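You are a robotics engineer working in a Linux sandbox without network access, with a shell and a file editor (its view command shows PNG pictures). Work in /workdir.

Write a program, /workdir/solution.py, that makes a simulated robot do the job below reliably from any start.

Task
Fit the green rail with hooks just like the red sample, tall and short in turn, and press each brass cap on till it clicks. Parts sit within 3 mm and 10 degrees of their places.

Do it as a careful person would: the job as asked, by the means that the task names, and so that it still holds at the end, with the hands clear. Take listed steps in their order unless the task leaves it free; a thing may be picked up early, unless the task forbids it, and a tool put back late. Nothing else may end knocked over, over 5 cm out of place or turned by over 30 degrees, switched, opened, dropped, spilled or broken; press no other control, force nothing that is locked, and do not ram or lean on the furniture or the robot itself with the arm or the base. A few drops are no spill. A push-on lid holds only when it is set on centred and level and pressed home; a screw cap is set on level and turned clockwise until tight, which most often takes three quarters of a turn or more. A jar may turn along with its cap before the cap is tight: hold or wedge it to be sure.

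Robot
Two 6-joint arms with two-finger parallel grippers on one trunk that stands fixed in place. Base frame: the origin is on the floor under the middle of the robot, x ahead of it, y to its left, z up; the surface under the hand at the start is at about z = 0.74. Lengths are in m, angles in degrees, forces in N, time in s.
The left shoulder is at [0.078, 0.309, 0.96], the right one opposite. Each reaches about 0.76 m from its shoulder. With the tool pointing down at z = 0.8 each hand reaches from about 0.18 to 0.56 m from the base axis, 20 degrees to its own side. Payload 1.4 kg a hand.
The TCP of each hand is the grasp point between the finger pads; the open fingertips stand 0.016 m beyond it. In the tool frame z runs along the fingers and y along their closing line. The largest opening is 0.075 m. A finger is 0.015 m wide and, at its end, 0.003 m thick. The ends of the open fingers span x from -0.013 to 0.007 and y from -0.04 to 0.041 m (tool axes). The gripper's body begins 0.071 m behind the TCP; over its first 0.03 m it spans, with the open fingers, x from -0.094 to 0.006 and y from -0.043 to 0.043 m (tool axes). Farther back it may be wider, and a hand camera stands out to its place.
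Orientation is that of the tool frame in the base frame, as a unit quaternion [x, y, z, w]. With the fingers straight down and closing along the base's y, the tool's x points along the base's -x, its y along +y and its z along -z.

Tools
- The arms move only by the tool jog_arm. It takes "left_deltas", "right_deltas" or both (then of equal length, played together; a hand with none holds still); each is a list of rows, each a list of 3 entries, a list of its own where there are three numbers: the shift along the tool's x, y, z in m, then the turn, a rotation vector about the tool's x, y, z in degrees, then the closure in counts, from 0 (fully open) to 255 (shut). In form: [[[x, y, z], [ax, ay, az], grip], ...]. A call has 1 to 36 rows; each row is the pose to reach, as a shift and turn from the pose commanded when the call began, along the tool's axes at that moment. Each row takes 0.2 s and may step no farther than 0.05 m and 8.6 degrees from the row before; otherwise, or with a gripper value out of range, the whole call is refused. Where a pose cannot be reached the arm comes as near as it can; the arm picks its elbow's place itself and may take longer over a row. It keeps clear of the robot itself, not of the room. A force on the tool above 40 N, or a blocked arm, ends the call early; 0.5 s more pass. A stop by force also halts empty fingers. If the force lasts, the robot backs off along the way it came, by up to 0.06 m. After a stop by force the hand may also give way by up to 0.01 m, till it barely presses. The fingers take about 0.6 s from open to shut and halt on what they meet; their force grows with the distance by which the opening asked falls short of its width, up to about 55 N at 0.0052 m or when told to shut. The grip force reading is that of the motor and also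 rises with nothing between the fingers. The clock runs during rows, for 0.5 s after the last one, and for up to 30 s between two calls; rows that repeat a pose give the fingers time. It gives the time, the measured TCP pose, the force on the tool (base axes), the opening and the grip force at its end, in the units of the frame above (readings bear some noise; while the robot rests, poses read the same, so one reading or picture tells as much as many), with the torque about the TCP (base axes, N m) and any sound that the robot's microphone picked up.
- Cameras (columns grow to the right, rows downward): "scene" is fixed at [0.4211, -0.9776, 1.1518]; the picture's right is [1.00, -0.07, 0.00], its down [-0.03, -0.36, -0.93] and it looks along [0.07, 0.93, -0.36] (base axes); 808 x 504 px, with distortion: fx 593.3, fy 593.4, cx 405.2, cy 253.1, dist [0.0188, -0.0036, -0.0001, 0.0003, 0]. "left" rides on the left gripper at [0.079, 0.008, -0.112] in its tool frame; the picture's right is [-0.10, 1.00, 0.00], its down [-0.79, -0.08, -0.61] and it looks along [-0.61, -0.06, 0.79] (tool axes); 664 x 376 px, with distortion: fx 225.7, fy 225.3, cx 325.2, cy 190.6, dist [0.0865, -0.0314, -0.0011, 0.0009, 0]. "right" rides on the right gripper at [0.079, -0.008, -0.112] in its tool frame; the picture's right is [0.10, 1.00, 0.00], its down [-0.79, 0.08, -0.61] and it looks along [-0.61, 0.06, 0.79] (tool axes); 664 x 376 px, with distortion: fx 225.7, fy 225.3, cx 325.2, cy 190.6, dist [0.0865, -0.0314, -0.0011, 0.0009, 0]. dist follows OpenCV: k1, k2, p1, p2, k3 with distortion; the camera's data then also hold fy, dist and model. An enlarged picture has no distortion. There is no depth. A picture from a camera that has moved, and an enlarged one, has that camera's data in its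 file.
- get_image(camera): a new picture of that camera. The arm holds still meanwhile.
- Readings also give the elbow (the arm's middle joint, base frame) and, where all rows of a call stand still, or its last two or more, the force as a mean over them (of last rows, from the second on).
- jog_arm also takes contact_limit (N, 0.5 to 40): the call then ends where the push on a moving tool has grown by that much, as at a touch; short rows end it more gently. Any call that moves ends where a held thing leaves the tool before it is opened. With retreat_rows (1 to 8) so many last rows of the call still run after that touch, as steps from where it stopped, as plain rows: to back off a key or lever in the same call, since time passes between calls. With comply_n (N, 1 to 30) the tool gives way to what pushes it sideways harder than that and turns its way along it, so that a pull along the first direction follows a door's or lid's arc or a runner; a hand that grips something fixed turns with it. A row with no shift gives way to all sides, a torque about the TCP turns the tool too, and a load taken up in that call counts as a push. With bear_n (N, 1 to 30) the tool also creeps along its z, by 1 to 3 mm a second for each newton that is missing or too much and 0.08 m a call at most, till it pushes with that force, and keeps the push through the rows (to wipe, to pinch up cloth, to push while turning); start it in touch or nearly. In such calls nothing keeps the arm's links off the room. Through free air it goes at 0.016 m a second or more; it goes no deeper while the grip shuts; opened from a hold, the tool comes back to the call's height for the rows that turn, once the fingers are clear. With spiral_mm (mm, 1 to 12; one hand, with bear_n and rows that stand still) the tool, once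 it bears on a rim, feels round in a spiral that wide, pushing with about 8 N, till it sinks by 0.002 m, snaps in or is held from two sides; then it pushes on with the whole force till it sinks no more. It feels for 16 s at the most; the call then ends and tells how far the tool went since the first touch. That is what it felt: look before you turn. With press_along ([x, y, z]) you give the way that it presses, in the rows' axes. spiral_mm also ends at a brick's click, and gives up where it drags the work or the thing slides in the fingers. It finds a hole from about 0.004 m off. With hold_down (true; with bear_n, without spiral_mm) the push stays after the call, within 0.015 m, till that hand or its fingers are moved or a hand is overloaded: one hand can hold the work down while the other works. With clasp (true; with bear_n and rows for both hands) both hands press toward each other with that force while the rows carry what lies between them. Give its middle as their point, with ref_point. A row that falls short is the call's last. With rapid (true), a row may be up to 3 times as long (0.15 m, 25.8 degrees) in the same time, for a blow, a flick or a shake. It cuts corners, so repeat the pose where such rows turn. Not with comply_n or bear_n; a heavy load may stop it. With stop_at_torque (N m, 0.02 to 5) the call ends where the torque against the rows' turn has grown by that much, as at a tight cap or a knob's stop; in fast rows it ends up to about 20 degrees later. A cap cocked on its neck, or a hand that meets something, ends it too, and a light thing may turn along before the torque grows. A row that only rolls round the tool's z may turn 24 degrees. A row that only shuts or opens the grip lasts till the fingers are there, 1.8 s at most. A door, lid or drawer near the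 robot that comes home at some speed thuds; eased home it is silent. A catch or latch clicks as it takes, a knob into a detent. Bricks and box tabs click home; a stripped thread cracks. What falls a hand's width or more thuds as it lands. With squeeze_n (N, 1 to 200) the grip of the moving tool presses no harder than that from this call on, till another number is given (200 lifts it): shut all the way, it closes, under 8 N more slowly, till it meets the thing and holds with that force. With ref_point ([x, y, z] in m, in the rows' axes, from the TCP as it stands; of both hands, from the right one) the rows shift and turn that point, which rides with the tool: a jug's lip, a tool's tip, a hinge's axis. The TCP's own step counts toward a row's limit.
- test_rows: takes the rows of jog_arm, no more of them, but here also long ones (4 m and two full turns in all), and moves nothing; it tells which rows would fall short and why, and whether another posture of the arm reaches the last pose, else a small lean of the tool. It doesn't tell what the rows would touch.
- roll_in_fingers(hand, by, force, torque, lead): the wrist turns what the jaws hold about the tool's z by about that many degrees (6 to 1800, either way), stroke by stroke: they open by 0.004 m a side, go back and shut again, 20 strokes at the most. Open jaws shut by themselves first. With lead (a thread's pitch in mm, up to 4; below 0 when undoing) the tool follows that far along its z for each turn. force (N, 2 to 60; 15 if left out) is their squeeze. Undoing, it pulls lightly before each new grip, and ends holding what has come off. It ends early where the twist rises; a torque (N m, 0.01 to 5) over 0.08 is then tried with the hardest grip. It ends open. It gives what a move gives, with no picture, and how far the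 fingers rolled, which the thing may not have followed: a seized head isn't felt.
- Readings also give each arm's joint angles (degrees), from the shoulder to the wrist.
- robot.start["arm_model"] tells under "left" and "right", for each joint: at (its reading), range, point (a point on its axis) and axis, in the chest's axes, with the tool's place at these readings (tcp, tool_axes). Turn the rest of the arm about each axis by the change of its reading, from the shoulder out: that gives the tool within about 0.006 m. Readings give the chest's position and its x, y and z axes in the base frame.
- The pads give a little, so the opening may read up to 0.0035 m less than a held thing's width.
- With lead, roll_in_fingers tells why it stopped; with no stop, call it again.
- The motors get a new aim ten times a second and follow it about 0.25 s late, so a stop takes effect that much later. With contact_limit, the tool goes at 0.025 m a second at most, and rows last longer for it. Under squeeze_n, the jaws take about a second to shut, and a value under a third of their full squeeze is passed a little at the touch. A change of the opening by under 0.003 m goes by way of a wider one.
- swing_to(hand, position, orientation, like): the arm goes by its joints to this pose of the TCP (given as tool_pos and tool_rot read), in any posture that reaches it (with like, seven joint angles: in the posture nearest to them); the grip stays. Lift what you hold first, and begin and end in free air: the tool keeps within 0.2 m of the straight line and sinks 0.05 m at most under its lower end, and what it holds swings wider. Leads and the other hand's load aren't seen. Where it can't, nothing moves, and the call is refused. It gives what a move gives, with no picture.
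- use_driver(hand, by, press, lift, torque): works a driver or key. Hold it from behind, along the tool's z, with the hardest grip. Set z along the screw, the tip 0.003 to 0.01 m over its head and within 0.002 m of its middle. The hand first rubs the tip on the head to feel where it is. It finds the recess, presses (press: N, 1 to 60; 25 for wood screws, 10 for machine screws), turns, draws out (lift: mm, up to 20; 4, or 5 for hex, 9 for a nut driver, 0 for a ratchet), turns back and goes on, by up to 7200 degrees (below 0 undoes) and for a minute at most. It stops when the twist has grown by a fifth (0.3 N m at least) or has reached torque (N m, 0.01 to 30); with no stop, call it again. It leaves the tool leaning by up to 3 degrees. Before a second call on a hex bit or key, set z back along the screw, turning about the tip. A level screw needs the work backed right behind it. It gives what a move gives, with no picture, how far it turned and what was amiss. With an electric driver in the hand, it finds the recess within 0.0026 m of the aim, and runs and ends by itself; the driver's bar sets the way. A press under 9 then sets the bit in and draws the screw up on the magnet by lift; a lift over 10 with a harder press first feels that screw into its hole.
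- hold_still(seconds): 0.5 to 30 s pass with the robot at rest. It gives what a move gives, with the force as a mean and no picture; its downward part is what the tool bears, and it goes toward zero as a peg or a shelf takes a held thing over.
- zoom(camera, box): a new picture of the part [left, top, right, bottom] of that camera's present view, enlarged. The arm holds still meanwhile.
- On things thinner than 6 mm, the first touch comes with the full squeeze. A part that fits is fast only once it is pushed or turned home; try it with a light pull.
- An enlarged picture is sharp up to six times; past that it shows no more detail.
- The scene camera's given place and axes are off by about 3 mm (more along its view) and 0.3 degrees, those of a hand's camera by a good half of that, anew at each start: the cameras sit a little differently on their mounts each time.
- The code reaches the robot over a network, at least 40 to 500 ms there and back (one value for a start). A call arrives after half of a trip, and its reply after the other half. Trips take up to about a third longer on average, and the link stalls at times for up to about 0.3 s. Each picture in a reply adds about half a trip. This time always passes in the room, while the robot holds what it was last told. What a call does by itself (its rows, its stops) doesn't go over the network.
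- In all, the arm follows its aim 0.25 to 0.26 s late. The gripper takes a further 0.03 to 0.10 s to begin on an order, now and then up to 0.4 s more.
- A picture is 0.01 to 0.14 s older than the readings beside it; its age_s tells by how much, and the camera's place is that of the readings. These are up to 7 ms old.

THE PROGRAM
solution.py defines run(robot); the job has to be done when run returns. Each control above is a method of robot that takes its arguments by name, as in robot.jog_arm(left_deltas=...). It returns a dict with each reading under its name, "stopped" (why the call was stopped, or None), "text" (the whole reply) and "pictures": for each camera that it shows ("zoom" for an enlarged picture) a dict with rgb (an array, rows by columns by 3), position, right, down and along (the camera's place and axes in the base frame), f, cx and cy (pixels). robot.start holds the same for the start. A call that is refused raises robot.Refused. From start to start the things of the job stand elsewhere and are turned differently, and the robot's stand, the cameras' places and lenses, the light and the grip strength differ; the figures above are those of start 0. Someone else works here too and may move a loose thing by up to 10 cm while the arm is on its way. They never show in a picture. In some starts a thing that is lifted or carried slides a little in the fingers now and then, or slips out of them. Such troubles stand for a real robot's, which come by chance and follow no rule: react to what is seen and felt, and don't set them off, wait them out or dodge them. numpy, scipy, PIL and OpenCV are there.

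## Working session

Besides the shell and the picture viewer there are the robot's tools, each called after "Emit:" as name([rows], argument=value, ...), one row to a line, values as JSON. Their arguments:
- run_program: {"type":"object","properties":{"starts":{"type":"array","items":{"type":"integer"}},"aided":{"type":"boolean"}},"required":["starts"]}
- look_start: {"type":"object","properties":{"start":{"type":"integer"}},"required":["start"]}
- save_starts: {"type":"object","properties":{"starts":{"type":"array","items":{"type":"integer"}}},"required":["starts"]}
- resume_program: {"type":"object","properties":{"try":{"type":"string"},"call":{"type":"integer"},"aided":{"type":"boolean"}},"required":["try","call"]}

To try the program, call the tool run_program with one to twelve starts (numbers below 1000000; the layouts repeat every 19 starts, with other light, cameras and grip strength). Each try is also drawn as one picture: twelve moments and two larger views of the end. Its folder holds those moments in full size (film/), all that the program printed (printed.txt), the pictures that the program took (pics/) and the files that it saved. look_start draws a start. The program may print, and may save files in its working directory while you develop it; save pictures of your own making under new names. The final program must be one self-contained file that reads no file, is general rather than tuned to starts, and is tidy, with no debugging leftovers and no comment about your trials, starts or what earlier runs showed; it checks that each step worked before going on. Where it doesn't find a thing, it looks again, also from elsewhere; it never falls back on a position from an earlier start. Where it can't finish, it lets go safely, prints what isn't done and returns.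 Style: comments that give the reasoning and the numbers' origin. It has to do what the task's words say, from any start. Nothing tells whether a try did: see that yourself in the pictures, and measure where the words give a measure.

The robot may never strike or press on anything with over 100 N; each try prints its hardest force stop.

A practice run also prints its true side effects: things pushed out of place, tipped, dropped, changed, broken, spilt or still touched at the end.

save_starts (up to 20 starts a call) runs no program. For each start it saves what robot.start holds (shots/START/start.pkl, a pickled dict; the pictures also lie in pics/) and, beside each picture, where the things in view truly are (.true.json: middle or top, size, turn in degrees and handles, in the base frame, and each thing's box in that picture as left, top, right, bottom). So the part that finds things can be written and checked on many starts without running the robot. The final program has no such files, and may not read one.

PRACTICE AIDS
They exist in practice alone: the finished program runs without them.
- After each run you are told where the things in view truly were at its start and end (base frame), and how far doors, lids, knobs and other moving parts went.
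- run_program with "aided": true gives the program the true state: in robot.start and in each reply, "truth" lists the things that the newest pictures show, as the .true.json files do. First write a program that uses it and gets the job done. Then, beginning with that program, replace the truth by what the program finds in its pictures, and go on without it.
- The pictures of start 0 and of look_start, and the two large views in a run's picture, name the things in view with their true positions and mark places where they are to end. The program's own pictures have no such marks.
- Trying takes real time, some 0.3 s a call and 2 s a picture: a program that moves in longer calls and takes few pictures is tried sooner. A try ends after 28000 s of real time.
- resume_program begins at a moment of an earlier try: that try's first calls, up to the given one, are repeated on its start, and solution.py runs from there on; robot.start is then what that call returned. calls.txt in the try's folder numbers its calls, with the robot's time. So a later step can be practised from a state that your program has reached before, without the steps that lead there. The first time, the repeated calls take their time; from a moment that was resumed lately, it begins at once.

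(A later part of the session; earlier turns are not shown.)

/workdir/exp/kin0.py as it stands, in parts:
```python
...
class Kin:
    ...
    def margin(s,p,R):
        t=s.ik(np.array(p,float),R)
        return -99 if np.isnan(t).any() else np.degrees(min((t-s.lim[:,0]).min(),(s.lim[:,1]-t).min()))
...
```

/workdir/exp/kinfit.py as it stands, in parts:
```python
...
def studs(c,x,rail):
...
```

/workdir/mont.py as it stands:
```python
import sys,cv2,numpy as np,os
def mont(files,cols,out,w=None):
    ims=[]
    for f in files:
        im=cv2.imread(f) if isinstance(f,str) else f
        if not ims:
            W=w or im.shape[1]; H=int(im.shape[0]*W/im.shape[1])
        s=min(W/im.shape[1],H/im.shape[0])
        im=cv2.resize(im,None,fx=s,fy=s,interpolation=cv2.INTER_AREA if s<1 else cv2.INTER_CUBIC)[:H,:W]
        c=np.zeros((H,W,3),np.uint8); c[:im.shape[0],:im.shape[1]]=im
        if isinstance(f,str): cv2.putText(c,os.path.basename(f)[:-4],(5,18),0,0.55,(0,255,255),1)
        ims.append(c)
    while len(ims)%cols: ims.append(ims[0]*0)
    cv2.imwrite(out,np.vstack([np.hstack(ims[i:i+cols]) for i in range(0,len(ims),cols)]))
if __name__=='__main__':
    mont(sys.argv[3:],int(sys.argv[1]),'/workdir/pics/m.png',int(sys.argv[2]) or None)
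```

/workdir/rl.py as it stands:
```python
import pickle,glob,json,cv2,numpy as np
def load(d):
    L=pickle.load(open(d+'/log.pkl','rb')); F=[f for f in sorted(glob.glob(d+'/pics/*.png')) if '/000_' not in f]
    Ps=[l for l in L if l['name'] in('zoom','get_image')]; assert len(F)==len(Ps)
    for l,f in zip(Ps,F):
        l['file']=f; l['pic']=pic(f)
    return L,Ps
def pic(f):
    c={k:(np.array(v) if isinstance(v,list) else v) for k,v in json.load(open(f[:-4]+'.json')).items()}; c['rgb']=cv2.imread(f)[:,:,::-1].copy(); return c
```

View /workdir/pics/m.png

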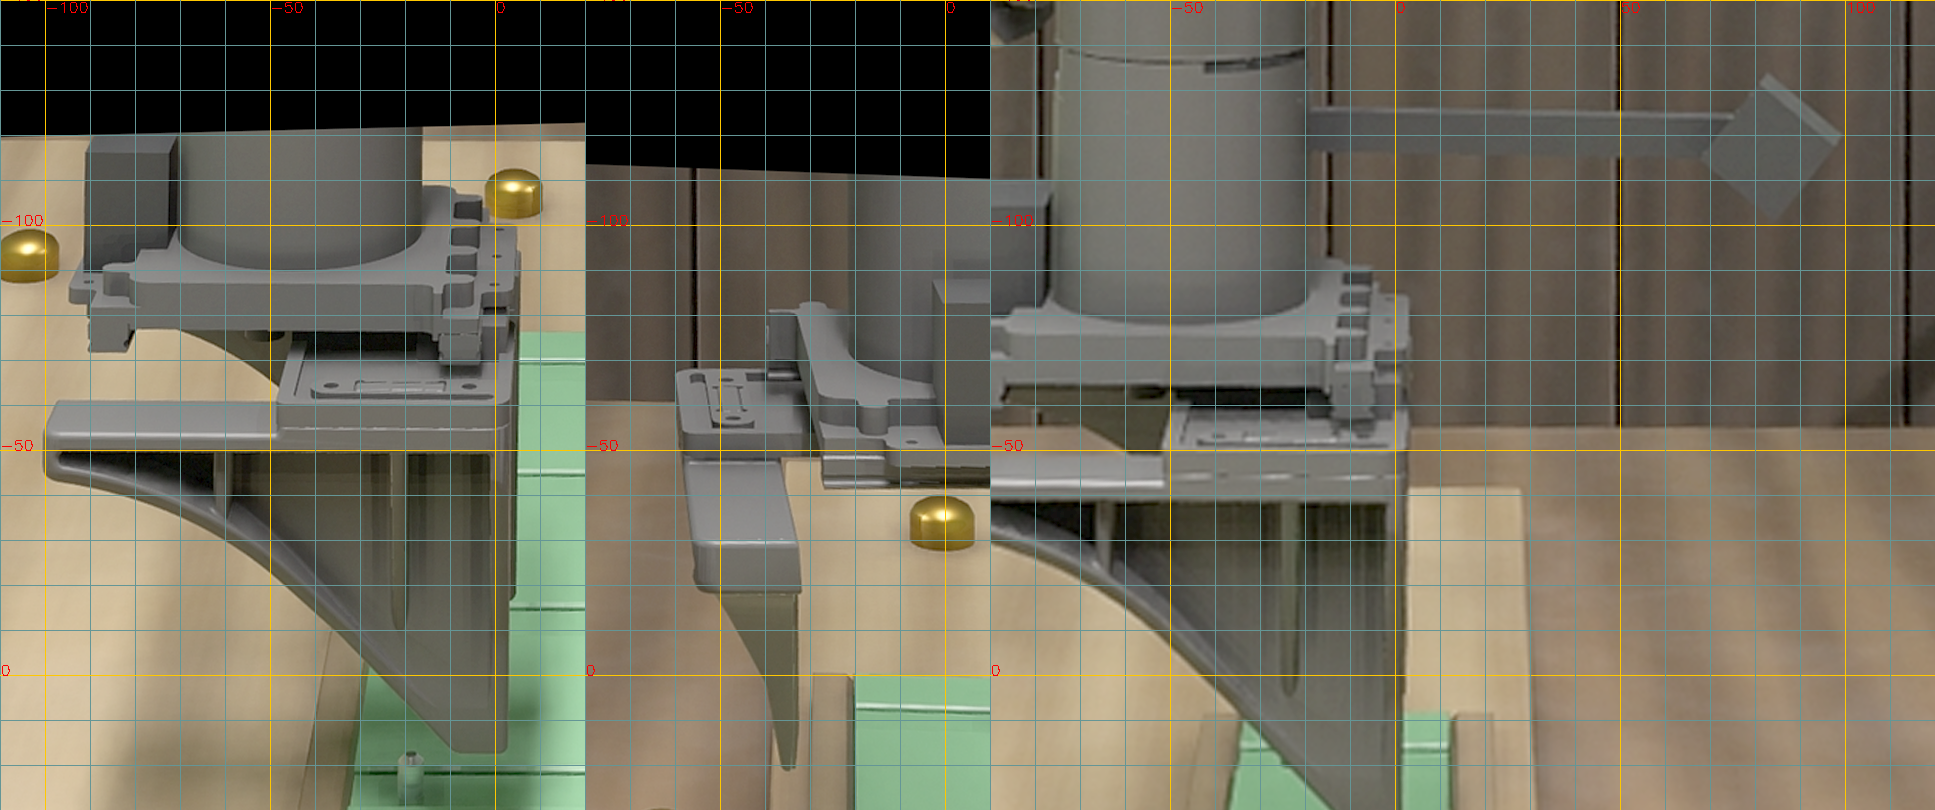

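```bash
cd /workdir; cat > src/01_basics.py <<'E'
"""Fit the green rail with five wire hooks, tall and short in turn, and click a brass cap onto each stud.

The joint readings are off by a centimetre and some degrees, while a stud must be met within 2 mm.
So each arm is first calibrated by looking at the rail from several sides. The loose parts are then
found by fitting their shapes to enlarged pictures from the hand cameras. A part that cannot go to
its stud in one move (it lies on its side, is upside down, points the wrong way, or only the other
arm reaches the stud) is set down on a free spot in a better pose and taken again.

Lengths are in metres unless multiplied by MM, and poses are 4 x 4 matrices. Sizes of the work were
measured in enlarged pictures; those of the hand come from the robot's description and from pictures.
"""
from functools import cached_property, lru_cache
from itertools import permutations, product

import cv2
import numpy as np
from scipy.ndimage import uniform_filter1d
from scipy.spatial import ConvexHull, cKDTree
from scipy.spatial.transform import Rotation

MM = 0.001
DEG = np.pi / 180
X, Y, Z = np.eye(3)

# Heights. The calibration ties them to the rail as it is seen, so the table may be a little off.
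TABLE_Z = 0.740
BOARD_Z = TABLE_Z + 12 * MM
FRAME_Z = BOARD_Z + 8.5 * MM       # the wooden frame that holds the rail
GROOVE_Z = BOARD_Z + 12 * MM       # where a hook's foot lies
RAIL_Z = GROOVE_Z + 1.5 * MM
STUD_Z = GROOVE_Z + 9 * MM

# Plan sizes in the rail's frame: origin at its middle, y along it, x toward the side with the studs.
RAIL_HALF = np.array([28, 200]) * MM
FRAME_HALF = RAIL_HALF + 13 * MM
BOARD_X, BOARD_HALF_Y = (-52 * MM, 488 * MM), 440 * MM
SAMPLE_X = 370 * MM                # beyond this stands the red sample, whose parts are left alone
STUDS = np.array([[14 * MM, 84 * MM * i, STUD_Z] for i in range(-2, 3)])
STAND_X, STAND_Z = 0.19, 0.90      # front and top of the robot's own stand (base frame)

MAX_OPENING = 75 * MM
TIP_Z = 16 * MM                    # the fingertips, beyond the TCP


class Failed(Exception):
    """A step did not work; the text says which."""


# ---------------------------------------------------------------- geometry

def unit(v):
    return v / np.maximum(np.linalg.norm(v, axis=-1, keepdims=True), 1e-12)


def dot(a, b):
    return np.sum(a * b, axis=-1)


def rot(vector):
    """Rotation matrices from rotation vectors (radians)."""
    vector = np.array(vector, float)
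    return Rotation.from_rotvec(vector.reshape(-1, 3)).as_matrix().reshape(vector.shape + (3,))


def rotvec(matrix):
    return Rotation.from_matrix(matrix[..., :3, :3]).as_rotvec()


def pose(place=(0, 0, 0), turn=np.eye(3)):
    place = np.asarray(place, float)
    out = np.zeros(np.broadcast_shapes(place.shape[:-1], turn.shape[:-2]) + (4, 4))
    out[..., :3, :3], out[..., :3, 3], out[..., 3, 3] = turn, place, 1
    return out


def inv(frame):
    return np.linalg.inv(frame)


def apply(frame, points):
    """Points given in a frame (or in each of many frames), in the frame's parent."""
    points = np.asarray(points, float)
    if points.ndim == 1:
        return frame[..., :3, :3] @ points + frame[..., :3, 3]
    return points @ np.swapaxes(frame[..., :3, :3], -1, -2) + frame[..., None, :3, 3]


def shifted(frame, shift):
    return pose(frame[..., :3, 3] + shift, frame[..., :3, :3])


def twisted(frame, twist, centre):
    """The frame, turned about centre by twist[3:] and shifted by twist[:3]."""
    turn = rot(twist[3:])
    return pose(centre + twist[:3] - turn @ centre, turn) @ frame


def apart(a, b):
    """Distance and angle between two poses."""
    return np.linalg.norm(a[:3, 3] - b[:3, 3]), np.linalg.norm(rotvec(inv(a) @ b))


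def pointing_down(heading, lean=0.0, side=0.0):
    """A tool orientation whose camera looks toward heading, the fingers leaning that way by lean."""
    return rot(Z * heading) @ rot(-Y * lean) @ rot(X * side) @ np.diag([-1.0, 1, -1])


def along_line(corners, spacing):
    """Evenly spaced points on a polyline, and its direction at each."""
    corners = np.asarray(corners, float)
    length = np.r_[0, np.cumsum(np.linalg.norm(np.diff(corners, axis=0), axis=1))]
    ends = np.linspace(0, length[-1], int(round(length[-1] / spacing)) + 1)
    ends = np.stack([np.interp(ends, length, column) for column in corners.T], 1)
    return (ends[1:] + ends[:-1]) / 2, unit(np.diff(ends, axis=0))


def ground(rail, points, margin=0.0):
    """Height of the fixed things under the points, each thing taken as wider by margin."""
    x, y = np.moveaxis((points[..., :2] - rail[:2, 3]) @ rail[:2, :2], -1, 0)
    on_board = (x > BOARD_X[0] - margin) & (x < BOARD_X[1] + margin) & (abs(y) < BOARD_HALF_Y + margin)
    height = np.where(on_board, BOARD_Z, TABLE_Z)
    for half, top in ((FRAME_HALF, FRAME_Z), (RAIL_HALF, RAIL_Z)):
        height = np.where((abs(x) < half[0] + margin) & (abs(y) < half[1] + margin), top, height)
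    return np.where(points[..., 0] < STAND_X + margin, STAND_Z, height)


E
cat > src/02_picture.py <<'E'
# ---------------------------------------------------------------- the hand's shape

# A finger is a flat-faced wedge. Per row: tool z, its back and front edge in tool x, its thickness.
FINGER = np.array([[16, -6, 5, 3], [14, -9, 6.5, 3.5], [0, -22, 6.5, 7], [-29, -48, 6.5, 16],
                   [-43, -68, 6.5, 22], [-50, -94, 6.5, 24], [-68, -94, 6.5, 26]]) * MM


def finger_sections(opening, side, heights):
    """The four corners of a finger's cross-section at each of the heights (tool frame)."""
    back, front, thick = (np.interp(-heights, -FINGER[:, 0], FINGER[:, i]) for i in (1, 2, 3))
    inner = np.full(len(heights), opening / 2)
    corners = ((back, inner), (front, inner), (front, inner + thick), (back, inner + thick))
    return np.stack([np.stack([x, side * y, heights], 1) for x, y in corners], 1)


@lru_cache(None)
def hand_surface(opening_mm):
    """A search tree of points on the fingers, the gripper's body, the wrist and the camera."""
    heights = np.r_[np.arange(16, -20, -2), np.arange(-20, -69, -3)] * MM
    points = []
    for side in (-1, 1):
        for ring in finger_sections(opening_mm * MM, side, heights):
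            points += [ring, along_line(np.r_[ring, ring[:1]], 2.5 * MM)[0]]
    boxes = (((-94, 6), (-43, 43), (-95, -71)),       # slide
             ((-90, -14), (-32, 32), (-200, -95)),    # motors
             ((-14, 72), (-13, 13), (-127, -115)))    # the camera's stalk
    for box in boxes:
        points.append(np.array(list(product(*(np.linspace(a, b, (b - a) // 9 + 2) for a, b in box)))) * MM)
    cube = np.array(list(product((-11, 0, 11), (-20, -10, 0, 10, 20), (-11, 0, 11))))
    points.append((cube @ rot(-Y * 38 * DEG).T + [83, 0, -117]) * MM)
    return cKDTree(np.vstack(points))


# ---------------------------------------------------------------- pictures

RAIL_COLOUR = (0.38, -0.35)        # log(G/R) and log(B/G) of the rail's paint under an average cast


def white_balance(rgb):
    """Channel gains that undo a camera's colour cast, taking the rail's green as the reference."""
    pixels = rgb.reshape(-1, 3).astype(np.float32) + 1
    pixels = pixels[(pixels[:, 1] > 1.28 * pixels[:, 0]) & (pixels[:, 1] > 60)]
    if len(pixels) < 300:
        return np.ones(3, np.float32)
    red, green, blue = np.log(pixels[pixels[:, 1] >= np.median(pixels[:, 1])]).T
    return np.exp([np.median(green - red) - RAIL_COLOUR[0], 0,
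                   RAIL_COLOUR[1] - np.median(blue - green)]).astype(np.float32)


def camera_pose(shot):
    axes = np.stack([shot["right"], shot["down"], shot["along"]], 1)
    return pose(shot["position"], Rotation.from_matrix(axes).as_matrix())


def zoom_box(shot, direction, times):
    """The box of a camera's full view that enlarges it so many times around a direction (camera axes)."""
    size = np.array(shot["rgb"].shape[1::-1])
    middle = direction[:2] / max(direction[2], 1e-3) * shot["f"] + [shot["cx"], shot["cy"]]
    half = size / 2 / times
    middle = np.clip(middle, half, size - half)
    return [int(round(v)) for v in np.r_[middle - half, middle + half]]


class Picture:
    """An enlarged (hence undistorted) picture. Its maps are colour ratios, which shade leaves alone."""

    def __init__(self, shot, camera, gains, distance):
        self.camera, self.f, self.middle = camera, shot["f"], np.array([shot["cx"], shot["cy"]])
        self.scale = self.f / distance                       # pixels per metre where it was aimed
        # The added 4 keeps the grain of near-black pixels out of the ratios.
        self.rgb = cv2.GaussianBlur(shot["rgb"].astype(np.float32) * gains, (0, 0), 0.7) + 4
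        self.size = np.array(self.rgb.shape[1::-1])
        self.clear = np.ones(self.rgb.shape[:2], np.float32)  # 0 where the hand hides the view

    def hide_hand(self, tool, opening):
        for side in (-1, 1):
            rings = self.project(apply(tool, finger_sections(opening, side, FINGER[:, 0])))[0]
            for piece in np.concatenate([rings[:-1], rings[1:]], 1):
                cv2.fillConvexPoly(self.clear, cv2.convexHull(np.round(piece).astype(np.int32)), 0)
        body = np.array(list(product((-94, 7), (-50, 50), (-58, -130)))) * MM
        body = np.round(self.project(apply(tool, body))[0]).astype(np.int32)
        cv2.fillConvexPoly(self.clear, cv2.convexHull(body), 0)

    @cached_property
    def green(self):
        """About 0.38 on the rail and -0.2 on wood."""
        return np.log(self.rgb[..., 1] / self.rgb[..., 0])

    @cached_property
    def yellow(self):
        """About 0 on steel, 0.35 on wood and on the rail, 0.6 to 2 on brass."""
        return np.log(self.rgb[..., 1] / self.rgb[..., 2])

    @cached_property
    def light(self):
        return np.log(self.rgb.mean(2))

    @cached_property
    def colour(self):
        """How far a pixel is from the bluish grey of steel."""
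        return np.minimum(np.hypot(self.green - 0.05, self.yellow + 0.05), 0.6)

    @cached_property
    def steel(self):
        """0 to 1: how much greyer a pixel is than the centimetre around it."""
        width = int(np.clip(6 * MM * self.scale, 5, 40)) * 2 + 1
        around = cv2.medianBlur((self.colour * 400).astype(np.uint8), width).astype(np.float32) / 400
        bright = np.clip((self.rgb[..., 2] - 22) / 14, 0, 1)
        return np.clip((around - self.colour - 0.035) / 0.09, 0, 1) * bright * self.clear

    @cached_property
    def brass(self):
        """0 to 1. Deep shade on wood is yellowish too, so dark pixels need a higher ratio."""
        ratio = np.log((np.minimum(self.rgb[..., 0], self.rgb[..., 1] * 1.35) + 5) / (self.rgb[..., 2] + 5))
        return np.clip((ratio - 0.62) / 0.4, 0, 1)

    def project(self, points):
        """Pixels of the points, and pixels per metre at each."""
        local = (points - self.camera[:3, 3]) @ self.camera[:3, :3]
        scale = self.f / np.maximum(local[..., 2], 0.01)
        return local[..., :2] * scale[..., None] + self.middle, scale

    def at_height(self, pixels, height):
        """Where the pixels' lines of sight reach a height."""
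        flat = (np.asarray(pixels) - self.middle) / self.f
        ray = np.concatenate([flat, np.ones_like(flat[..., :1])], -1) @ self.camera[:3, :3].T
        length = (height - self.camera[2, 3]) / np.minimum(ray[..., 2], -1e-3)
        return self.camera[:3, 3] + ray * length[..., None]

    def sample(self, layer, pixels):
        """A map's values at pixels of any array shape; 0 outside the picture."""
        flat = np.clip(pixels, -9, 9999).reshape(-1, 2).astype(np.float32)
        padded = np.r_[flat, np.zeros((1024 - len(flat) % 1024, 2), np.float32)].reshape(-1, 1024, 2)
        return cv2.remap(layer, padded, None, cv2.INTER_LINEAR).ravel()[:len(flat)].reshape(pixels.shape[:-1])

    def shows(self, points):
        return self.sample(self.clear, self.project(points)[0]) > 0.99

    def normals(self, points, directions):
        """Unit normals in the picture of lines that run through the points in the directions."""
        run = unit(self.project(points + directions * MM)[0] - self.project(points)[0])
        return np.stack([run[..., 1], -run[..., 0]], -1)

    def profiles(self, layer, points, normals, offsets):
        pixels, scale = self.project(points)
        return self.sample(layer, pixels[:, None] + (normals * scale[:, None])[:, None] * offsets[:, None])

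    def slopes(self, points, normals, centre):
        """How far each point seems to move along its normal for a twist about centre."""
        flat = (self.project(points)[0] - self.middle) / self.f
        push = np.c_[normals, -dot(normals, flat)] @ self.camera[:3, :3].T
        return np.c_[push, np.cross(points - centre, push)]


def best_offsets(response, offsets, reach):
    """Per profile, the offset and height of its peak; near peaks are preferred to far ones."""
    inside = abs(offsets) <= reach
    index = np.argmax(np.where(inside, response * (1 - 0.35 * (offsets / reach) ** 2), -9), 1)
    before, peak, after = (response[np.arange(len(index)), index + k] for k in (-1, 0, 1))
    between = np.clip((after - before) / np.maximum(2 * (2 * peak - before - after), 1e-6), -0.5, 0.5)
    return offsets[index] + between * (offsets[1] - offsets[0]), peak


def find_edges(picture, layer, points, normals, reach):
    """Where, along each outward normal, a 0-to-1 map falls; and by how much."""
    step = max(0.6 / picture.scale, reach / 60)
    offsets = np.arange(-int(reach / step) - 10, int(reach / step) + 11) * step
    values = uniform_filter1d(picture.profiles(layer, points, normals, offsets), 5, axis=1)
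    clear = uniform_filter1d(picture.profiles(picture.clear, points, normals, offsets), 15, axis=1) > 0.999
    return best_offsets((np.roll(values, 3, 1) - np.roll(values, -3, 1)) * clear, offsets, reach)


def normal_equations(picture, marks, centre, reach):
    """Least-squares terms for the twist that moves a model's points onto the marks found for them."""
    points, normals, offsets, weights = marks
    slopes = picture.slopes(points, normals, centre)
    noise = 0.25 * MM + 0.7 / picture.project(points)[1]       # the model's own error and 0.7 pixels
    weights = weights / noise ** 2 / (1 + (offsets / (0.3 * reach)) ** 2)
    return slopes.T * weights @ slopes, slopes.T * weights @ offsets


def refine(shape, pictures, frame, spread, reaches=(3, 3, 2, 1.5, 1, 1)):
    """Fit a shape's pose to pictures. spread: how far the given pose may be off, as a twist."""
    centre, start = apply(frame, shape.centre), frame
    firmness = np.diag(1 / np.square(spread))
    twist = np.zeros(6)
    for reach in np.array(reaches) * MM:
        matrix, vector = firmness.copy(), -firmness @ twist
        for picture in pictures:
            marks = shape.marks(picture, frame, reach)
            terms = normal_equations(picture, marks, centre + twist[:3], reach)
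            trust = min(1.0, (MM / reach) ** 2)                 # far marks are often the wrong ones
            matrix, vector = matrix + trust * terms[0], vector + trust * terms[1]
        twist = twist + np.linalg.solve(matrix, vector)
        frame = twisted(start, twist, centre)
    return frame


E
cat > src/03_shapes.py <<'E'
# ---------------------------------------------------------------- shapes

def rail_marks(picture, rail, reach, bare_studs):
    """Marks on the rail's green outline and on the steel tips of its bare studs."""
    corners = np.array([[1, -1], [1, 1], [-1, 1], [-1, -1], [1, -1]]) * RAIL_HALF
    edge, run = along_line(np.c_[corners, np.full(5, RAIL_Z - 0.3 * MM)], 4 * MM)
    keep = (abs(edge[:, 1, None] - STUDS[:, 1]).min(1) > 13 * MM)          # grooves notch the outline
    keep &= (RAIL_HALF - abs(edge[:, :2])).max(1) > 8 * MM
    edge, run = apply(rail, edge[keep]), run[keep] @ rail[:3, :3].T
    normals = -picture.normals(edge, run)
    # On a side that faces the camera, the green reaches down to the wooden frame.
    low = edge + np.cross(run, Z) * 0.5 * MM + Z * (FRAME_Z - edge[0, 2])
    facing = dot(picture.project(low)[0] - picture.project(edge)[0], normals) > 0
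    edge = np.where(facing[:, None], low, edge)
    offsets, fall = find_edges(picture, np.clip((picture.green + 0.12) / 0.42, 0, 1), edge, normals, reach)
    marks = [(edge, normals, offsets, (fall > 0.55) * np.where(facing, 0.15, 0.4))]

    for tip in apply(rail, STUDS[bare_studs] - Z * MM) if reach < 8 * MM else []:
        pixel, scale = picture.project(tip)
        line = np.linspace(-1, 1, 41) * (reach + 5 * MM)
        grid = np.stack(np.meshgrid(line, line), -1)
        yellow = picture.sample(picture.yellow, pixel + grid * scale)
        steel = np.clip((np.median(yellow) - yellow - 0.08) / 0.08, 0, 1)
        area = steel.sum() * (line[1] - line[0]) ** 2
        alone = steel.sum() - steel[2:-2, 2:-2].sum() < 1
        # The 6 mm cone covers 28 square millimetres from above, less from the side.
        if picture.sample(picture.clear, pixel + grid * scale).min() > 0.99 and alone and 8 < area / MM ** 2 < 45:
            middle = (grid * steel[..., None]).sum((0, 1)) / steel.sum()
            marks.append((np.array([tip, tip]), np.eye(2), middle, np.full(2, 3.0)))
    return tuple(np.concatenate(column) for column in zip(*marks))


class Hook:
    """Bent wire. Origin: on the ground between the two uprights; x runs along the foot to the eye."""
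    radius = 1.2 * MM
    half_gauge = 5.8 * MM
    eye = np.array([31, 0, 0]) * MM          # the middle of the eye, where the stud belongs
    bar_x = 25.5 * MM
    bend = np.array([6.0, 10.0]) * MM        # the top leans forward by the first over the second
    width = 2 * (half_gauge + radius)

    def __init__(self, name, height):
        self.name, self.height = name, height
        r, g, top = self.radius, self.half_gauge, height - self.radius
        arc = [[self.eye[0] + g * np.cos(a), g * np.sin(a), r] for a in np.linspace(0, np.pi / 2, 7)]
        cut = 1.3 * MM                       # stands for the rounded corners
        half = np.array(arc + [[cut, g, r], [0, g, r + cut], [0, g, top - self.bend[1]],
                               [self.bend[0] - cut / 2, g, top - cut], [self.bend[0], g - cut, top]])
        loop = along_line(np.r_[half, half[::-1] * [1, -1, 1]], 1.6 * MM)
        bar = along_line([[self.bar_x, r - g, r], [self.bar_x, g - r, r]], 1.6 * MM)
        self.points, self.runs = np.r_[loop[0], bar[0]], np.r_[loop[1], bar[1]]
        self.centre = self.points.mean(0)
        self.distant = np.linalg.norm(self.points[:, None] - self.points, axis=2) > 7 * MM

    def marks(self, picture, frame, reach):
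        """The middle of the grey line that lies nearest to each point of the wire."""
        points = apply(frame, self.points)
        normals = picture.normals(points, self.runs @ frame[:3, :3].T)
        count = int(reach / (0.2 * MM)) + 14
        offsets = np.arange(-count, count + 1) * 0.2 * MM
        colour = picture.profiles(picture.colour, points, normals, offsets)
        beside = uniform_filter1d(colour, 5, axis=1)
        left, right = np.roll(beside, 9, 1), np.roll(beside, -9, 1)
        dip = (left + right) / 4 + np.minimum(left, right) / 2 - uniform_filter1d(colour, 11, axis=1)
        dip *= picture.profiles(picture.clear, points, normals, offsets)
        offsets, depth = best_offsets(dip, offsets, reach)
        # Where two wires run together in the picture, the middle of their joint line is neither's.
        pixels, scale = picture.project(points)
        near = np.linalg.norm(pixels[:, None] - pixels, axis=2) < 3 * MM * scale
        weights = np.clip((depth - 0.02) / 0.08, 0, 1) * np.where((near & self.distant).any(1), 0.15, 1)
        return points, normals, offsets, weights * picture.shows(points)

    def cover(self, picture, frame, margin):
        """The pixels that it takes up."""
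        pixels, scale = picture.project(apply(frame, self.points))
        mask = np.zeros(picture.clear.shape, np.uint8)
        for pixel, radius in zip(np.round(pixels * 4), (self.radius + margin) * scale * 4 + 2):
            cv2.circle(mask, (int(pixel[0]), int(pixel[1])), int(radius), 1, -1, shift=2)
        return mask > 0

    def match(self, picture, frame):
        """0 to 1: how much of the wire in view lies on steel."""
        points = apply(frame, self.points)
        steel = picture.sample(picture.steel, picture.project(points[picture.shows(points)])[0])
        return np.sqrt(steel).sum() / max(len(steel), 20)


class Cap:
    """A brass dome on a short cylinder. Origin: the middle of its flat face, where the hole is."""
    name = "cap"
    radius = 0.0                             # its points lie on its surface
    width, height = 22 * MM, 14 * MM
    band = 7.5 * MM                          # height of the cylinder
    hole_radius = 4.3 * MM

    def __init__(self, power=1.0):
        angle = np.linspace(0, np.pi / 2, 16)
        dome = np.c_[np.cos(angle) ** power * self.width / 2, self.band + np.sin(angle) ** power * (self.height - self.band)]
        self.outline = np.r_[[[self.width / 2, 0]], dome]
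        rings = np.r_[[[5 * MM, 0], [self.width / 2, self.band / 2]], self.outline[[0, 1, 6, 10, 14]]]
        self.circle = rot(np.outer(np.arange(24) * 15 * DEG, Z)) @ X
        self.points = np.vstack([self.circle * r + Z * z for r, z in rings])
        self.centre = Z * self.height / 2

    def silhouette(self, picture, frame):
        """Points of its outline as the camera sees it, and the outward normals in the picture."""
        sight = apply(frame, self.centre) - picture.camera[:3, 3]
        across = unit(np.cross(sight, picture.camera[:3, 0]))
        outward = rot(np.outer(np.arange(60) * 6 * DEG, unit(sight))) @ across
        axis = frame[:3, 2]
        # Tangent planes pass through the camera, so their normals lean toward it.
        normal = unit(outward - sight * 10 * MM / dot(sight, sight))
        radial = normal - np.outer(normal @ axis, axis)
        reach = np.c_[np.linalg.norm(radial, axis=1), normal @ axis] @ self.outline.T
        r, z = self.outline[reach.argmax(1)].T
        points = frame[:3, 3] + unit(radial) * r[:, None] + np.outer(z, axis)
        return points, picture.normals(points, np.cross(sight, outward))

    def marks(self, picture, frame, reach):
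        points, normals = self.silhouette(picture, frame)
        offsets, fall = find_edges(picture, picture.brass, points, normals, reach)
        return points, normals, offsets, np.clip((fall - 0.15) / 0.5, 0, 1)

    def cover(self, picture, frame, margin):
        """The pixels that it takes up."""
        points, normals = self.silhouette(picture, frame)
        pixels, scale = picture.project(points)
        outline = np.round((pixels + normals * margin * scale[:, None]) * 4).astype(np.int32)
        mask = np.zeros(picture.clear.shape, np.uint8)
        return cv2.fillConvexPoly(mask, cv2.convexHull(outline), 1, shift=2) > 0

    def match(self, picture, frame):
        """0 to 1: how much of the outline in view lies on an edge of brass."""
        points, _, offsets, weights = self.marks(picture, frame, 1.5 * MM)
        near = np.exp(-0.5 * (offsets / (0.2 * MM + 0.6 / picture.project(points)[1])) ** 2)
        return (near * weights).sum() / max(picture.shows(points).sum(), 20)


TALL, SHORT, CAP = Hook("tall hook", 51 * MM), Hook("short hook", 29 * MM), Cap()


E
cat > src/04_arm.py <<'E'
# ---------------------------------------------------------------- arms

class Linkage:
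    """Closed-form kinematics: a turret, three parallel hinges, a sideways hinge and a roll."""

    def __init__(self, start, side):
        model, chest = start["arm_model"][side], np.array(start["chest position"])
        real = [0, 1, 3, 4, 5, 6]                        # the third of the seven entries is a dummy
        points, axes = np.array(model["point"])[real] + chest, np.array(model["axis"])[real]
        tool = pose(model["tcp"] + chest, np.array(model["tool_axes"]).T)
        wrist = points[5] + axes[5] * dot(points[4] - points[5], axes[5])
        self.base = np.r_[points[0, :2], points[1, 2]]
        self.lengths = np.linalg.norm(np.diff([self.base, *points[1:4], wrist], axis=0), axis=1)
        self.wrist = apply(inv(tool), wrist)
        now = self.angles(tool)
        signs = np.sign(dot(self.chain(now)[1], axes))
        travel = (np.array(model["range"])[real] - np.array(model["at"])[real, None]) * DEG
        self.low, self.high = np.sort(now[:, None] + signs[:, None] * travel, axis=1).T
        self.low[2] = 14 * DEG                           # a straighter elbow is near the singular pose

    def angles(self, tool):
        """Joint angles, elbow up, for one or many tool poses; NaN out of reach."""
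        offset, upper, lower, drop = self.lengths
        wrist, z = apply(tool, self.wrist) - self.base, tool[..., :3, 2]
        out = unit(wrist * [1, 1, 0])
        hinge = np.cross(Z, out)
        cross = unit(np.cross(hinge, z))
        link = np.cross(cross, hinge)
        r, h = dot(wrist - drop * link, out) - offset, (wrist - drop * link)[..., 2]
        span = np.hypot(r, h)
        with np.errstate(invalid="ignore"):
            shoulder = np.arctan2(r, h) - np.arccos((upper ** 2 + span ** 2 - lower ** 2) / (2 * upper * span))
            elbow = np.arccos((span ** 2 - upper ** 2 - lower ** 2) / (2 * upper * lower))
            sideways = np.arcsin(dot(z, hinge))
        pitch = np.pi - np.arctan2(dot(link, out), -link[..., 2]) - shoulder - elbow
        roll = np.arctan2(dot(np.cross(cross, tool[..., :3, 0]), z), dot(cross, tool[..., :3, 0]))
        return np.stack([np.arctan2(out[..., 1], out[..., 0]), shoulder, elbow, pitch, sideways, roll], -1)

    def chain(self, angles):
        """The tool's pose, and each joint's axis and a point on it."""
        place, turn, axes, points = self.base, np.eye(3), [], []
        links = np.r_[self.lengths, 0, 0][:, None] * [X, Z, Z, Z, Z, Z]
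        for angle, axis, link in zip(angles, (Z, Y, Y, Y, -X, Z), links):
            axes.append(turn @ axis)
            points.append(place)
            turn = turn @ rot(axis * angle)
            place = place + turn @ link
        return pose(place - turn @ self.wrist, turn), np.array(axes), np.array(points)

    def room(self, tool):
        """The least angle that any joint has left at the poses; negative out of reach."""
        angles = self.angles(tool)
        return np.nan_to_num(np.minimum(angles - self.low, self.high - angles).min(-1), nan=-1.0)


class Calibration:
    """A Kalman filter for how far the hand truly is from where the motors say."""
    # What each error may be, in the order of the columns of effects(); sized from fits to rail views.
    SPREAD = np.r_[np.array([0.8, 0.6, 0.6, 2.5, 2.5, 3.5]) * DEG,    # the joints' zeros
                   np.array([0.6, 0.4, 1.0, 0.4]) * DEG,              # their sag under the arm's weight
                   np.full(3, 10 * MM), np.full(2, 0.4 * DEG),        # the arm's foot against the rail
                   np.full(3, 1.0 * MM), np.full(2, 0.3 * DEG),       # the camera against the hand
                   np.full(3, 0.5 * MM), np.full(3, 0.1 * DEG)]       # the rest, which holds only nearby

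    def __init__(self, linkage):
        self.linkage = linkage
        self.forget()

    def forget(self):
        self.errors, self.covariance = np.zeros(len(self.SPREAD)), np.diag(self.SPREAD ** 2)

    def effects(self, read, centre):
        """The twist of the hand about centre that each error causes."""
        _, axes, points = self.linkage.chain(self.linkage.angles(read))
        tcp, tool_axes = read[:3, 3], read[:3, :3].T

        def turns(about, through):
            return np.c_[np.cross(about, centre - through), about]

        def shifts(along):
            return np.c_[along, np.zeros((3, 3))]

        # Rough masses (kg) of upper arm, forearm, wrist and hand: only the pattern of the torques matters.
        middles = [points[1:3].mean(0), points[2:4].mean(0), points[4], points[4] + 0.06 * tool_axes[2]]
        masses = [1.4, 1.0, 0.7, 0.7]
        torques = [sum(m * np.cross(Z, c - points[j + 1]) @ axes[j + 1] for m, c in zip(masses[j:], middles[j:]))
                   for j in range(4)]
        loads = np.array(torques) / [1.0, 0.8, 0.2, 0.1]              # as shares of their usual size
        joints = turns(axes, points)
        return np.vstack([joints, joints[1:5] * loads[:, None], shifts(np.eye(3)), turns([X, Y], points[0]),
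                          shifts(tool_axes), turns(tool_axes[:2], tcp), shifts(np.eye(3)), turns(np.eye(3), tcp)]).T

    def true(self, read):
        return twisted(read, np.nan_to_num(self.effects(read, read[:3, 3]) @ self.errors), read[:3, 3])

    def to_read(self, true):
        """What the motors must read for the hand to be truly at a pose."""
        read = true
        for _ in range(3):
            if self.linkage.room(read) < -0.5:
                break
            read = true @ inv(self.true(read)) @ read
        return read

    def travelled(self, distance):
        """Let the part that holds only nearby fade over some 0.2 m."""
        keep = np.ones(len(self.SPREAD))
        keep[-6:] = np.exp(-distance / 0.2)
        self.errors = self.errors * keep
        self.covariance = self.covariance * np.outer(keep, keep) + np.diag(self.SPREAD ** 2 * (1 - keep ** 2))

    def learn(self, picture, rail, bare_studs, reaches):
        """Take in a picture of the rail, and correct that picture's camera. False if no rail fits."""
        firmness, errors = inv(self.covariance), self.errors
        # A narrow rail tells little about the tilt round its length, however many marks it gives.
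        doubt = np.diag(np.r_[np.full(3, 0.2 * MM), np.array([0.15, 0.7, 0.15]) * DEG] ** 2)
        camera = picture.camera
        for reach in np.array(reaches) * MM:
            marks = rail_marks(picture, rail, reach, bare_studs)
            found = marks[3] > 0
            if found.sum() < 15:
                break
            centre = marks[0][found].mean(0)
            effects = self.effects(picture.read, centre)
            matrix, vector = normal_equations(picture, marks, centre, reach)
            soften = inv(np.eye(6) * max(1.0, reach / MM / 2) ** 2 + matrix @ doubt)
            total = firmness + effects.T @ soften @ matrix @ effects
            step = np.linalg.solve(total, firmness @ (self.errors - errors) - effects.T @ soften @ vector)
            errors = errors + step
            tcp = picture.read[:3, 3]
            picture.camera = twisted(picture.read, self.effects(picture.read, tcp) @ errors, tcp) @ picture.mount
        else:
            if np.median(abs(marks[2][found])) < 0.6 * MM:
                self.errors, self.covariance = errors, inv(total)
                return True
        picture.camera = camera
        return False


class Arm:
    """One arm with its camera. Poses that go in and come out are true ones, not the motors' readings."""
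    ROW_SHIFT, ROW_TURN = 0.035, 7 * DEG         # per row; jog_arm allows 0.05 m and 8.6 degrees

    def __init__(self, robot, side):
        self.robot, self.side, self.reply = robot, side, robot.start
        self.sign = 1 if side == "left" else -1
        self.linkage = Linkage(robot.start, side)
        self.calibration = Calibration(self.linkage)
        self.lens = robot.start["pictures"][side]
        self.mount = inv(self.read) @ camera_pose(self.lens)
        self.gains = np.ones(3, np.float32)
        self.command, self.grip = self.read, 0

    @property
    def read(self):
        turn = Rotation.from_quat(self.reply[self.side + "_tool_rot"]).as_matrix()
        return pose(self.reply[self.side + "_tool_pos"], turn)

    @property
    def tool(self):
        return self.calibration.true(self.read)

    @property
    def opening(self):
        return self.reply[self.side + "_opening"]

    def play(self, commands, **options):
        """Send poses as rows. Returns why the arm stopped early, or None."""
        while commands:
            steps = inv(self.command) @ np.array(commands[:36])
            # A row's turn is a rotation vector from the call's start, so a call stays under half a turn.
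            steps = steps[np.cumsum(np.linalg.norm(rotvec(steps), axis=1) > 150 * DEG) == 0]
            rows = [[step[:3, 3].tolist(), (rotvec(step) / DEG).tolist(), self.grip] for step in steps]
            self.reply = self.robot.jog_arm(**{self.side + "_deltas": rows}, **options)
            distance, angle = apart(self.command, commands[len(rows) - 1])
            self.calibration.travelled(distance + 0.2 * angle)
            self.command, commands = commands[len(rows) - 1], commands[len(rows):]
            stopped = self.reply["stopped"] or ("out of reach" if "out of reach" in self.reply["text"] else None)
            if stopped:
                self.command = self.read
                return stopped
        return None

    def line(self, goal, row_shift):
        """Commands from the present one straight to goal."""
        distance, angle = apart(self.command, goal)
        count = int(max(distance / row_shift, angle / self.ROW_TURN)) + 1
        twist = np.r_[goal[:3, 3] - self.command[:3, 3], rotvec(goal @ inv(self.command))]
        return [twisted(self.command, twist * (i + 1) / count, self.command[:3, 3]) for i in range(count)]

    def move(self, goal, row_shift=0.02, **options):
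        """Go straight to a pose."""
        return self.play(self.line(self.calibration.to_read(goal), row_shift), **options)

    def travel(self, goal, height):
        """Go to a pose by way of a safe height for the TCP. Joints move evenly, so none leaves its range."""
        ends = [self.calibration.true(self.command), goal]
        up, over = (self.calibration.to_read(shifted(end, Z * max(0.0, height - end[2, 3]))) for end in ends)
        goal = self.calibration.to_read(goal)
        if self.linkage.room(np.array([over, goal])).min() < 0 or self.linkage.room(up) < -0.5:
            raise Failed(f"the {self.side} arm cannot reach a pose")
        first, last = self.linkage.angles(up), self.linkage.angles(over)
        across = [self.linkage.chain(first + (last - first) * share)[0] for share in np.linspace(0, 1, 120)]
        across = [shifted(step, Z * max(0.0, min(up[2, 3], over[2, 3]) - step[2, 3])) for step in across]
        commands = self.line(up, 0.025) if apart(self.command, up)[0] > MM else [self.command]
        for step, following in zip(across, across[1:]):
            distance, angle = apart(commands[-1], following)
            if distance > self.ROW_SHIFT or angle > self.ROW_TURN:
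                commands.append(step)
        drop = over[:3, 3] - goal[:3, 3]
        count = int(np.ceil(np.linalg.norm(drop) / 0.02))
        commands += [over] + [shifted(goal, drop * i / count) for i in range(count - 1, 0, -1)] + [goal]
        return self.play(commands)

    def settle(self, goal, within=0.6 * MM, tries=4):
        """Friction leaves the arm up to 2 mm off its command; move the command by what is missing."""
        goal = self.calibration.to_read(goal)
        for _ in range(tries):
            miss = apply(goal, Z * TIP_Z) - apply(self.read, Z * TIP_Z)
            if np.linalg.norm(miss) < within:
                break
            lead = self.command[:3, 3] + 0.8 * miss - goal[:3, 3]
            stopped = self.play(self.line(shifted(goal, np.clip(lead, -5 * MM, 5 * MM)), 0.02))
            if stopped:
                return stopped
        return None

    def set_opening(self, opening):
        """The opening that the next rows ask for."""
        self.grip = int(round(255 * np.clip(1 - opening / MAX_OPENING, 0, 1)))

    def open_to(self, opening, **options):
        self.set_opening(opening)
        return self.play([self.command] * 2, **options)

    def look(self, point, times):
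        """An enlarged picture around a point."""
        direction = apply(inv(self.tool @ self.mount), point)
        shot = self.robot.zoom(camera=self.side, box=zoom_box(self.lens, direction, times))["pictures"]["zoom"]
        picture = Picture(shot, self.tool @ self.mount, self.gains, direction[2])
        picture.read, picture.mount, picture.shot = self.read, self.mount, shot
        picture.hide_hand(self.tool, self.opening)
        return picture


E
cat > /tmp/h.py <<'E'
import sys; sys.path.insert(0,'/workdir')
for f in ('01_basics','02_picture','03_shapes','04_arm'): exec(open(f'/workdir/src/{f}.py').read())
import rl,mont,pickle,time
np.set_printoptions(linewidth=200,suppress=True,precision=2)
class Fake: pass
ims=[]
for d,rail,s in (('006_start0',[0.453,-0.15,0],0),('006_start1',[0.453,-0.05,0],1),('006_start11',[0.503,0,0],11),('006_start6',[0.453,0,0],6)):
    L,Ps=rl.load('runs/'+d); rb=Fake(); rb.start=pickle.load(open(f'shots/{s}/start.pkl','rb')); rail=pose(rail)
    for h in('left','right'):
        arm=Arm(rb,h); Q=[l for l in Ps if l['args']['camera']==h]; arm.gains=white_balance(Q[0]['pic']['rgb']); out=[]; ap=[]
        for i,l in enumerate(Q):
            arm.reply=l['state']; rb.zoom=lambda **k:{'pictures':{'zoom':l['pic']}}
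            p=arm.look(apply(rail,STUDS[2]),1.6); c0=p.camera; P0=p.at_height(p.size/2,0.765)
            ok=arm.calibration.learn(p,rail,[0,1,2,3,4],(40,40,25,12,6,3,1.5,1.5) if i<4 else (12,6,3,1.5,1.5))
            out.append(np.linalg.norm(p.at_height(p.size/2,0.765)-P0)*1000 if ok else -1)
        print(d,h,arm.gains,np.round(out,1))
        if h=='right':
            im=l['pic']['rgb'][:,:,::-1].copy(); cs,_=cv2.findContours((p.clear<0.5).astype('u1'),0,1); cv2.drawContours(im,cs,-1,(0,0,255),1)
            m=rail_marks(p,rail,0.0015,[0,1,2,3,4])
            for u,w in zip(p.project(m[0])[0],m[3]): cv2.circle(im,(int(u[0]),int(u[1])),2,(255,0,255) if w else (255,0,0),-1)
            ims.append(im)
mont.mont(ims,2,'pics/m.png',700)
E
time python3 /tmp/h.py
```

```text
006_start0 left [1.06 1.   0.96] [21.6  3.   1.3  2.   0.3 -1.   1.7  0.4  0.6 -1.   0.2  0.2 -1.  -1.  -1.  -1. ]
006_start0 right [1.03 1.   1.  ] [ 6.6 -1.   5.3  1.9  1.2  1.4  1.5  0.5  0.6  0.4  1.1  0.7  0.2  0.2  0.9  0.2 -1.   0.6]
006_start1 left [1.03 1.   1.01] [20.1  2.3  0.4  0.5  0.3  0.5  0.8  0.4  3.5  0.1  0.2  0.   0.1 -1.  -1.  -1. ]
006_start1 right [1.04 1.   1.01] [ 9.7  2.7  3.4  3.1 -1.  -1.   1.9  0.8  2.4  0.8  0.3 -1.   0.1  0.3  0.6  0.2 -1.   0.9]
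006_start11 left [1.04 1.   1.05] [13.9  5.3  0.9  1.   1.1  1.2 -1.   0.2  0.4  1.   0.3  0.6  0.   0.1  0.3  0.5]
006_start11 right [1.02 1.   1.03] [15.4  4.9  1.   2.4  0.6  1.1  1.4 -1.   0.4  0.3  0.6 -1.  -1.   0.3 -1.   0.3  1.5  0.4]
006_start6 left [1.16 1.   0.99] [25.8  6.2  0.4  1.   0.6  1.  -1.   0.1  0.3  0.3  1.9  0.3  0.4 -1.   0.1  0.3]
006_start6 right [1.   1.   1.02] [ 6.7  1.8  1.3 -1.   0.7  1.3  0.3 -1.   0.2  0.1  0.2  0.2  0.2  0.4  0.2 -1.  -1.   1.4]
real	0m4.332s
user	0m4.155s
sys	0m0.188s
```

View /workdir/pics/m.png

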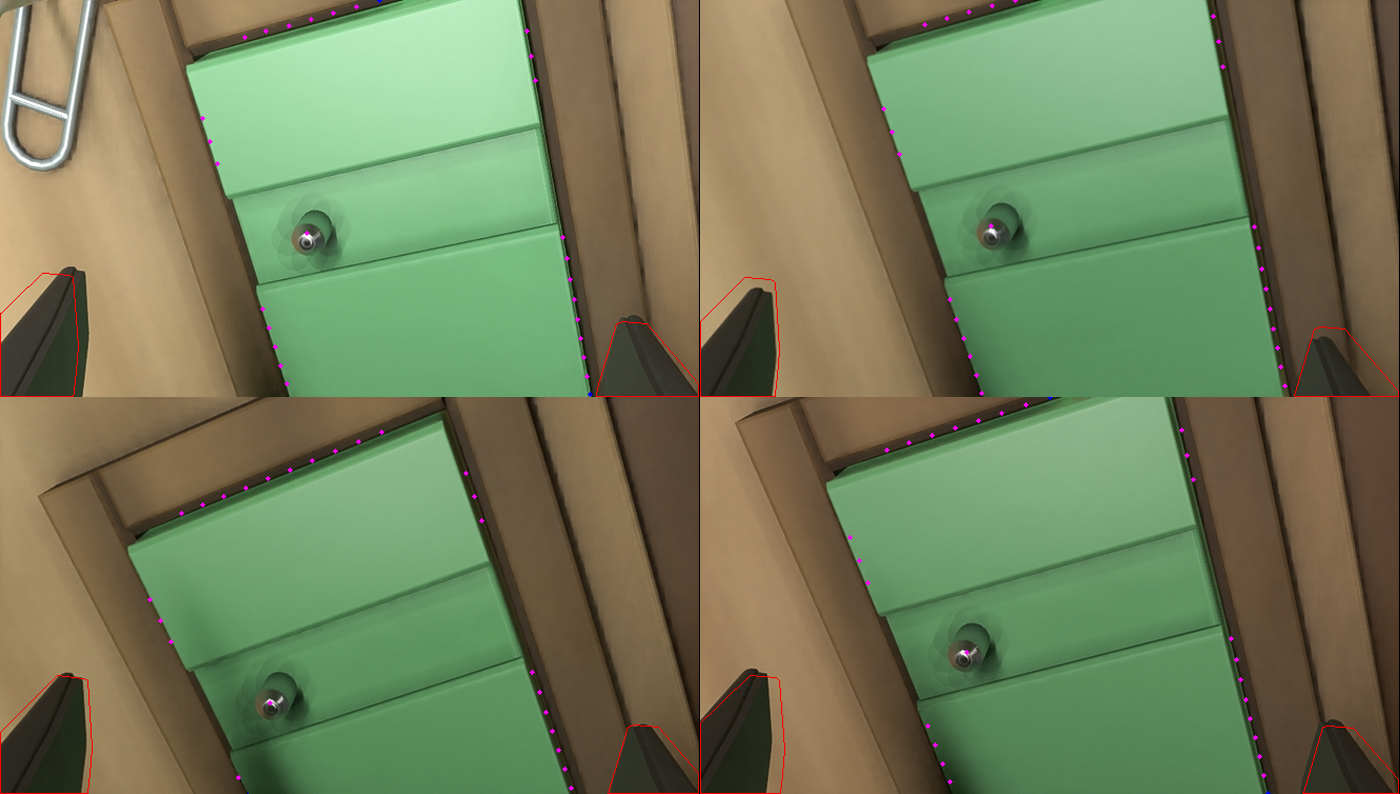

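```bash
cd /workdir; cat > dev.py <<'E'
import sys,glob; sys.path.insert(0,'/workdir')
for f in sorted(glob.glob('/workdir/src/0*.py')): exec(compile(open(f).read(),f,'exec'))
import rl,mont,pickle,time,json
np.set_printoptions(linewidth=200,suppress=True,precision=2)
class Fake: pass
E
cat > /tmp/h.py <<'E'
exec(open('/workdir/dev.py').read())
rows=[]; pics=[]
for d,rail,s in (('006_start0',[0.453,-0.15,0],0),('006_start1',[0.453,-0.05,0],1),('006_start11',[0.503,0,0],11),('006_start6',[0.453,0,0],6)):
    L,Ps=rl.load('runs/'+d); rb=Fake(); rb.start=pickle.load(open(f'shots/{s}/start.pkl','rb')); rail=pose(rail)
    for h in('left','right'):
        arm=Arm(rb,h); Q=[l for l in Ps if l['args']['camera']==h]; arm.gains=white_balance(Q[0]['pic']['rgb']); ps=[]
        for i,l in enumerate(Q):
            arm.reply=l['state']; rb.zoom=lambda **k:{'pictures':{'zoom':l['pic']}}
            p=arm.look(apply(rail,STUDS[2]),1.6); arm.calibration.travelled(0.3)
            arm.calibration.learn(p,rail,[0,1,2,3,4],(40,40,25,12,6,3,1.5,1.5) if i<4 else (12,6,3,1.5,1.5)); ps.append(p)
        obs=[]
        for p in ps:
            p.camera=arm.calibration.true(p.read)@p.mount; Xs,n,o,w=rail_marks(p,rail,0.004,[0,1,2,3,4]); k=w>0; Xs,n,o,w=Xs[k],n[k],o[k],w[k]
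            c=Xs.mean(0); S=p.slopes(Xs,n,c); loc=Xs-rail[:3,3]; G=np.zeros((len(o),15)); stud=w>2; low=(w<0.2); xs=abs(abs(loc[:,0])-0.028)<0.001
            top=~stud&~low
            for j,(m,ax,sg) in enumerate([(top&xs&(loc[:,0]>0),0,1),(top&xs&(loc[:,0]<0),0,-1),(top&~xs&(loc[:,1]>0),1,1),(top&~xs&(loc[:,1]<0),1,-1),(low&xs&(loc[:,0]>0),0,1),(low&xs&(loc[:,0]<0),0,-1),(low&~xs&(loc[:,1]>0),1,1),(low&~xs&(loc[:,1]<0),1,-1),(top,2,1),(low&xs,2,1),(low&~xs,2,1)]): G[m,j]=S[m,ax]*sg
            G[stud,11]=S[stud,1]*loc[stud,1]/0.084; G[~stud,12]=1/p.project(Xs[~stud])[1]*1000
            obs.append((-S@arm.calibration.effects(p.read,c)[:,:-6],-S,G,o,stud,top))
        pics.append((arm,obs))
n=20; N=15+n*len(pics); H=np.eye(N)*1e3; g=np.zeros(N)
H[11,11]=1/(0.0002)**2
for a,(arm,obs) in enumerate(pics):
    sl=np.r_[0:15,15+a*n:15+a*n+n]; f=1/arm.calibration.SPREAD[:-6]**2; H[sl[15:],sl[15:]]+=f; g[sl[15:]]-=f*arm.calibration.errors[:-6]
    for A,S,G,o,stud,top in obs:
        J=np.c_[G,A]; w=np.where(stud,1/0.0002**2,1/0.001**2)
        for _ in range(4):
            M=np.c_[S,G]; r=o-M@np.linalg.solve(M.T*w@M+np.eye(21)*1e4,M.T*w@o); w=np.where(stud,1/0.0002**2,1/0.001**2)/(1+(r/0.0004)**2)
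        C=np.linalg.inv(np.diag(1/w)+S@np.diag([0.0004**2]*3+[0.0015**2]*3)@S.T); H[np.ix_(sl,sl)]+=J.T@C@J; g[sl]+=J.T@C@o
v=np.linalg.solve(H,g); sd=np.sqrt(np.diag(np.linalg.inv(H)))
for nm,a,b in zip('top+x top-x top+y top-y low+x low-x low+y low-y ztop zlowx zlowy pitch pxbias'.split(),v*1000,sd*1000): print(nm,round(a,2),round(b,2))
E
python3 /tmp/h.py; python3 mont.py 2 800 runs/005_start16/pics/067_zoom.png runs/005_start16/pics/006_zoom.png
```

```text
top+x 0.78 0.07
top-x 1.16 0.19
top+y 0.6 0.17
top-y -0.16 0.17
low+x 0.86 0.19
low-x -0.17 0.08
low+y 0.61 0.19
low-y 0.35 0.19
ztop 0.4 0.07
zlowx -0.08 0.11
zlowy 1.21 0.44
pitch -0.08 0.06
pxbias -0.03 0.07
```

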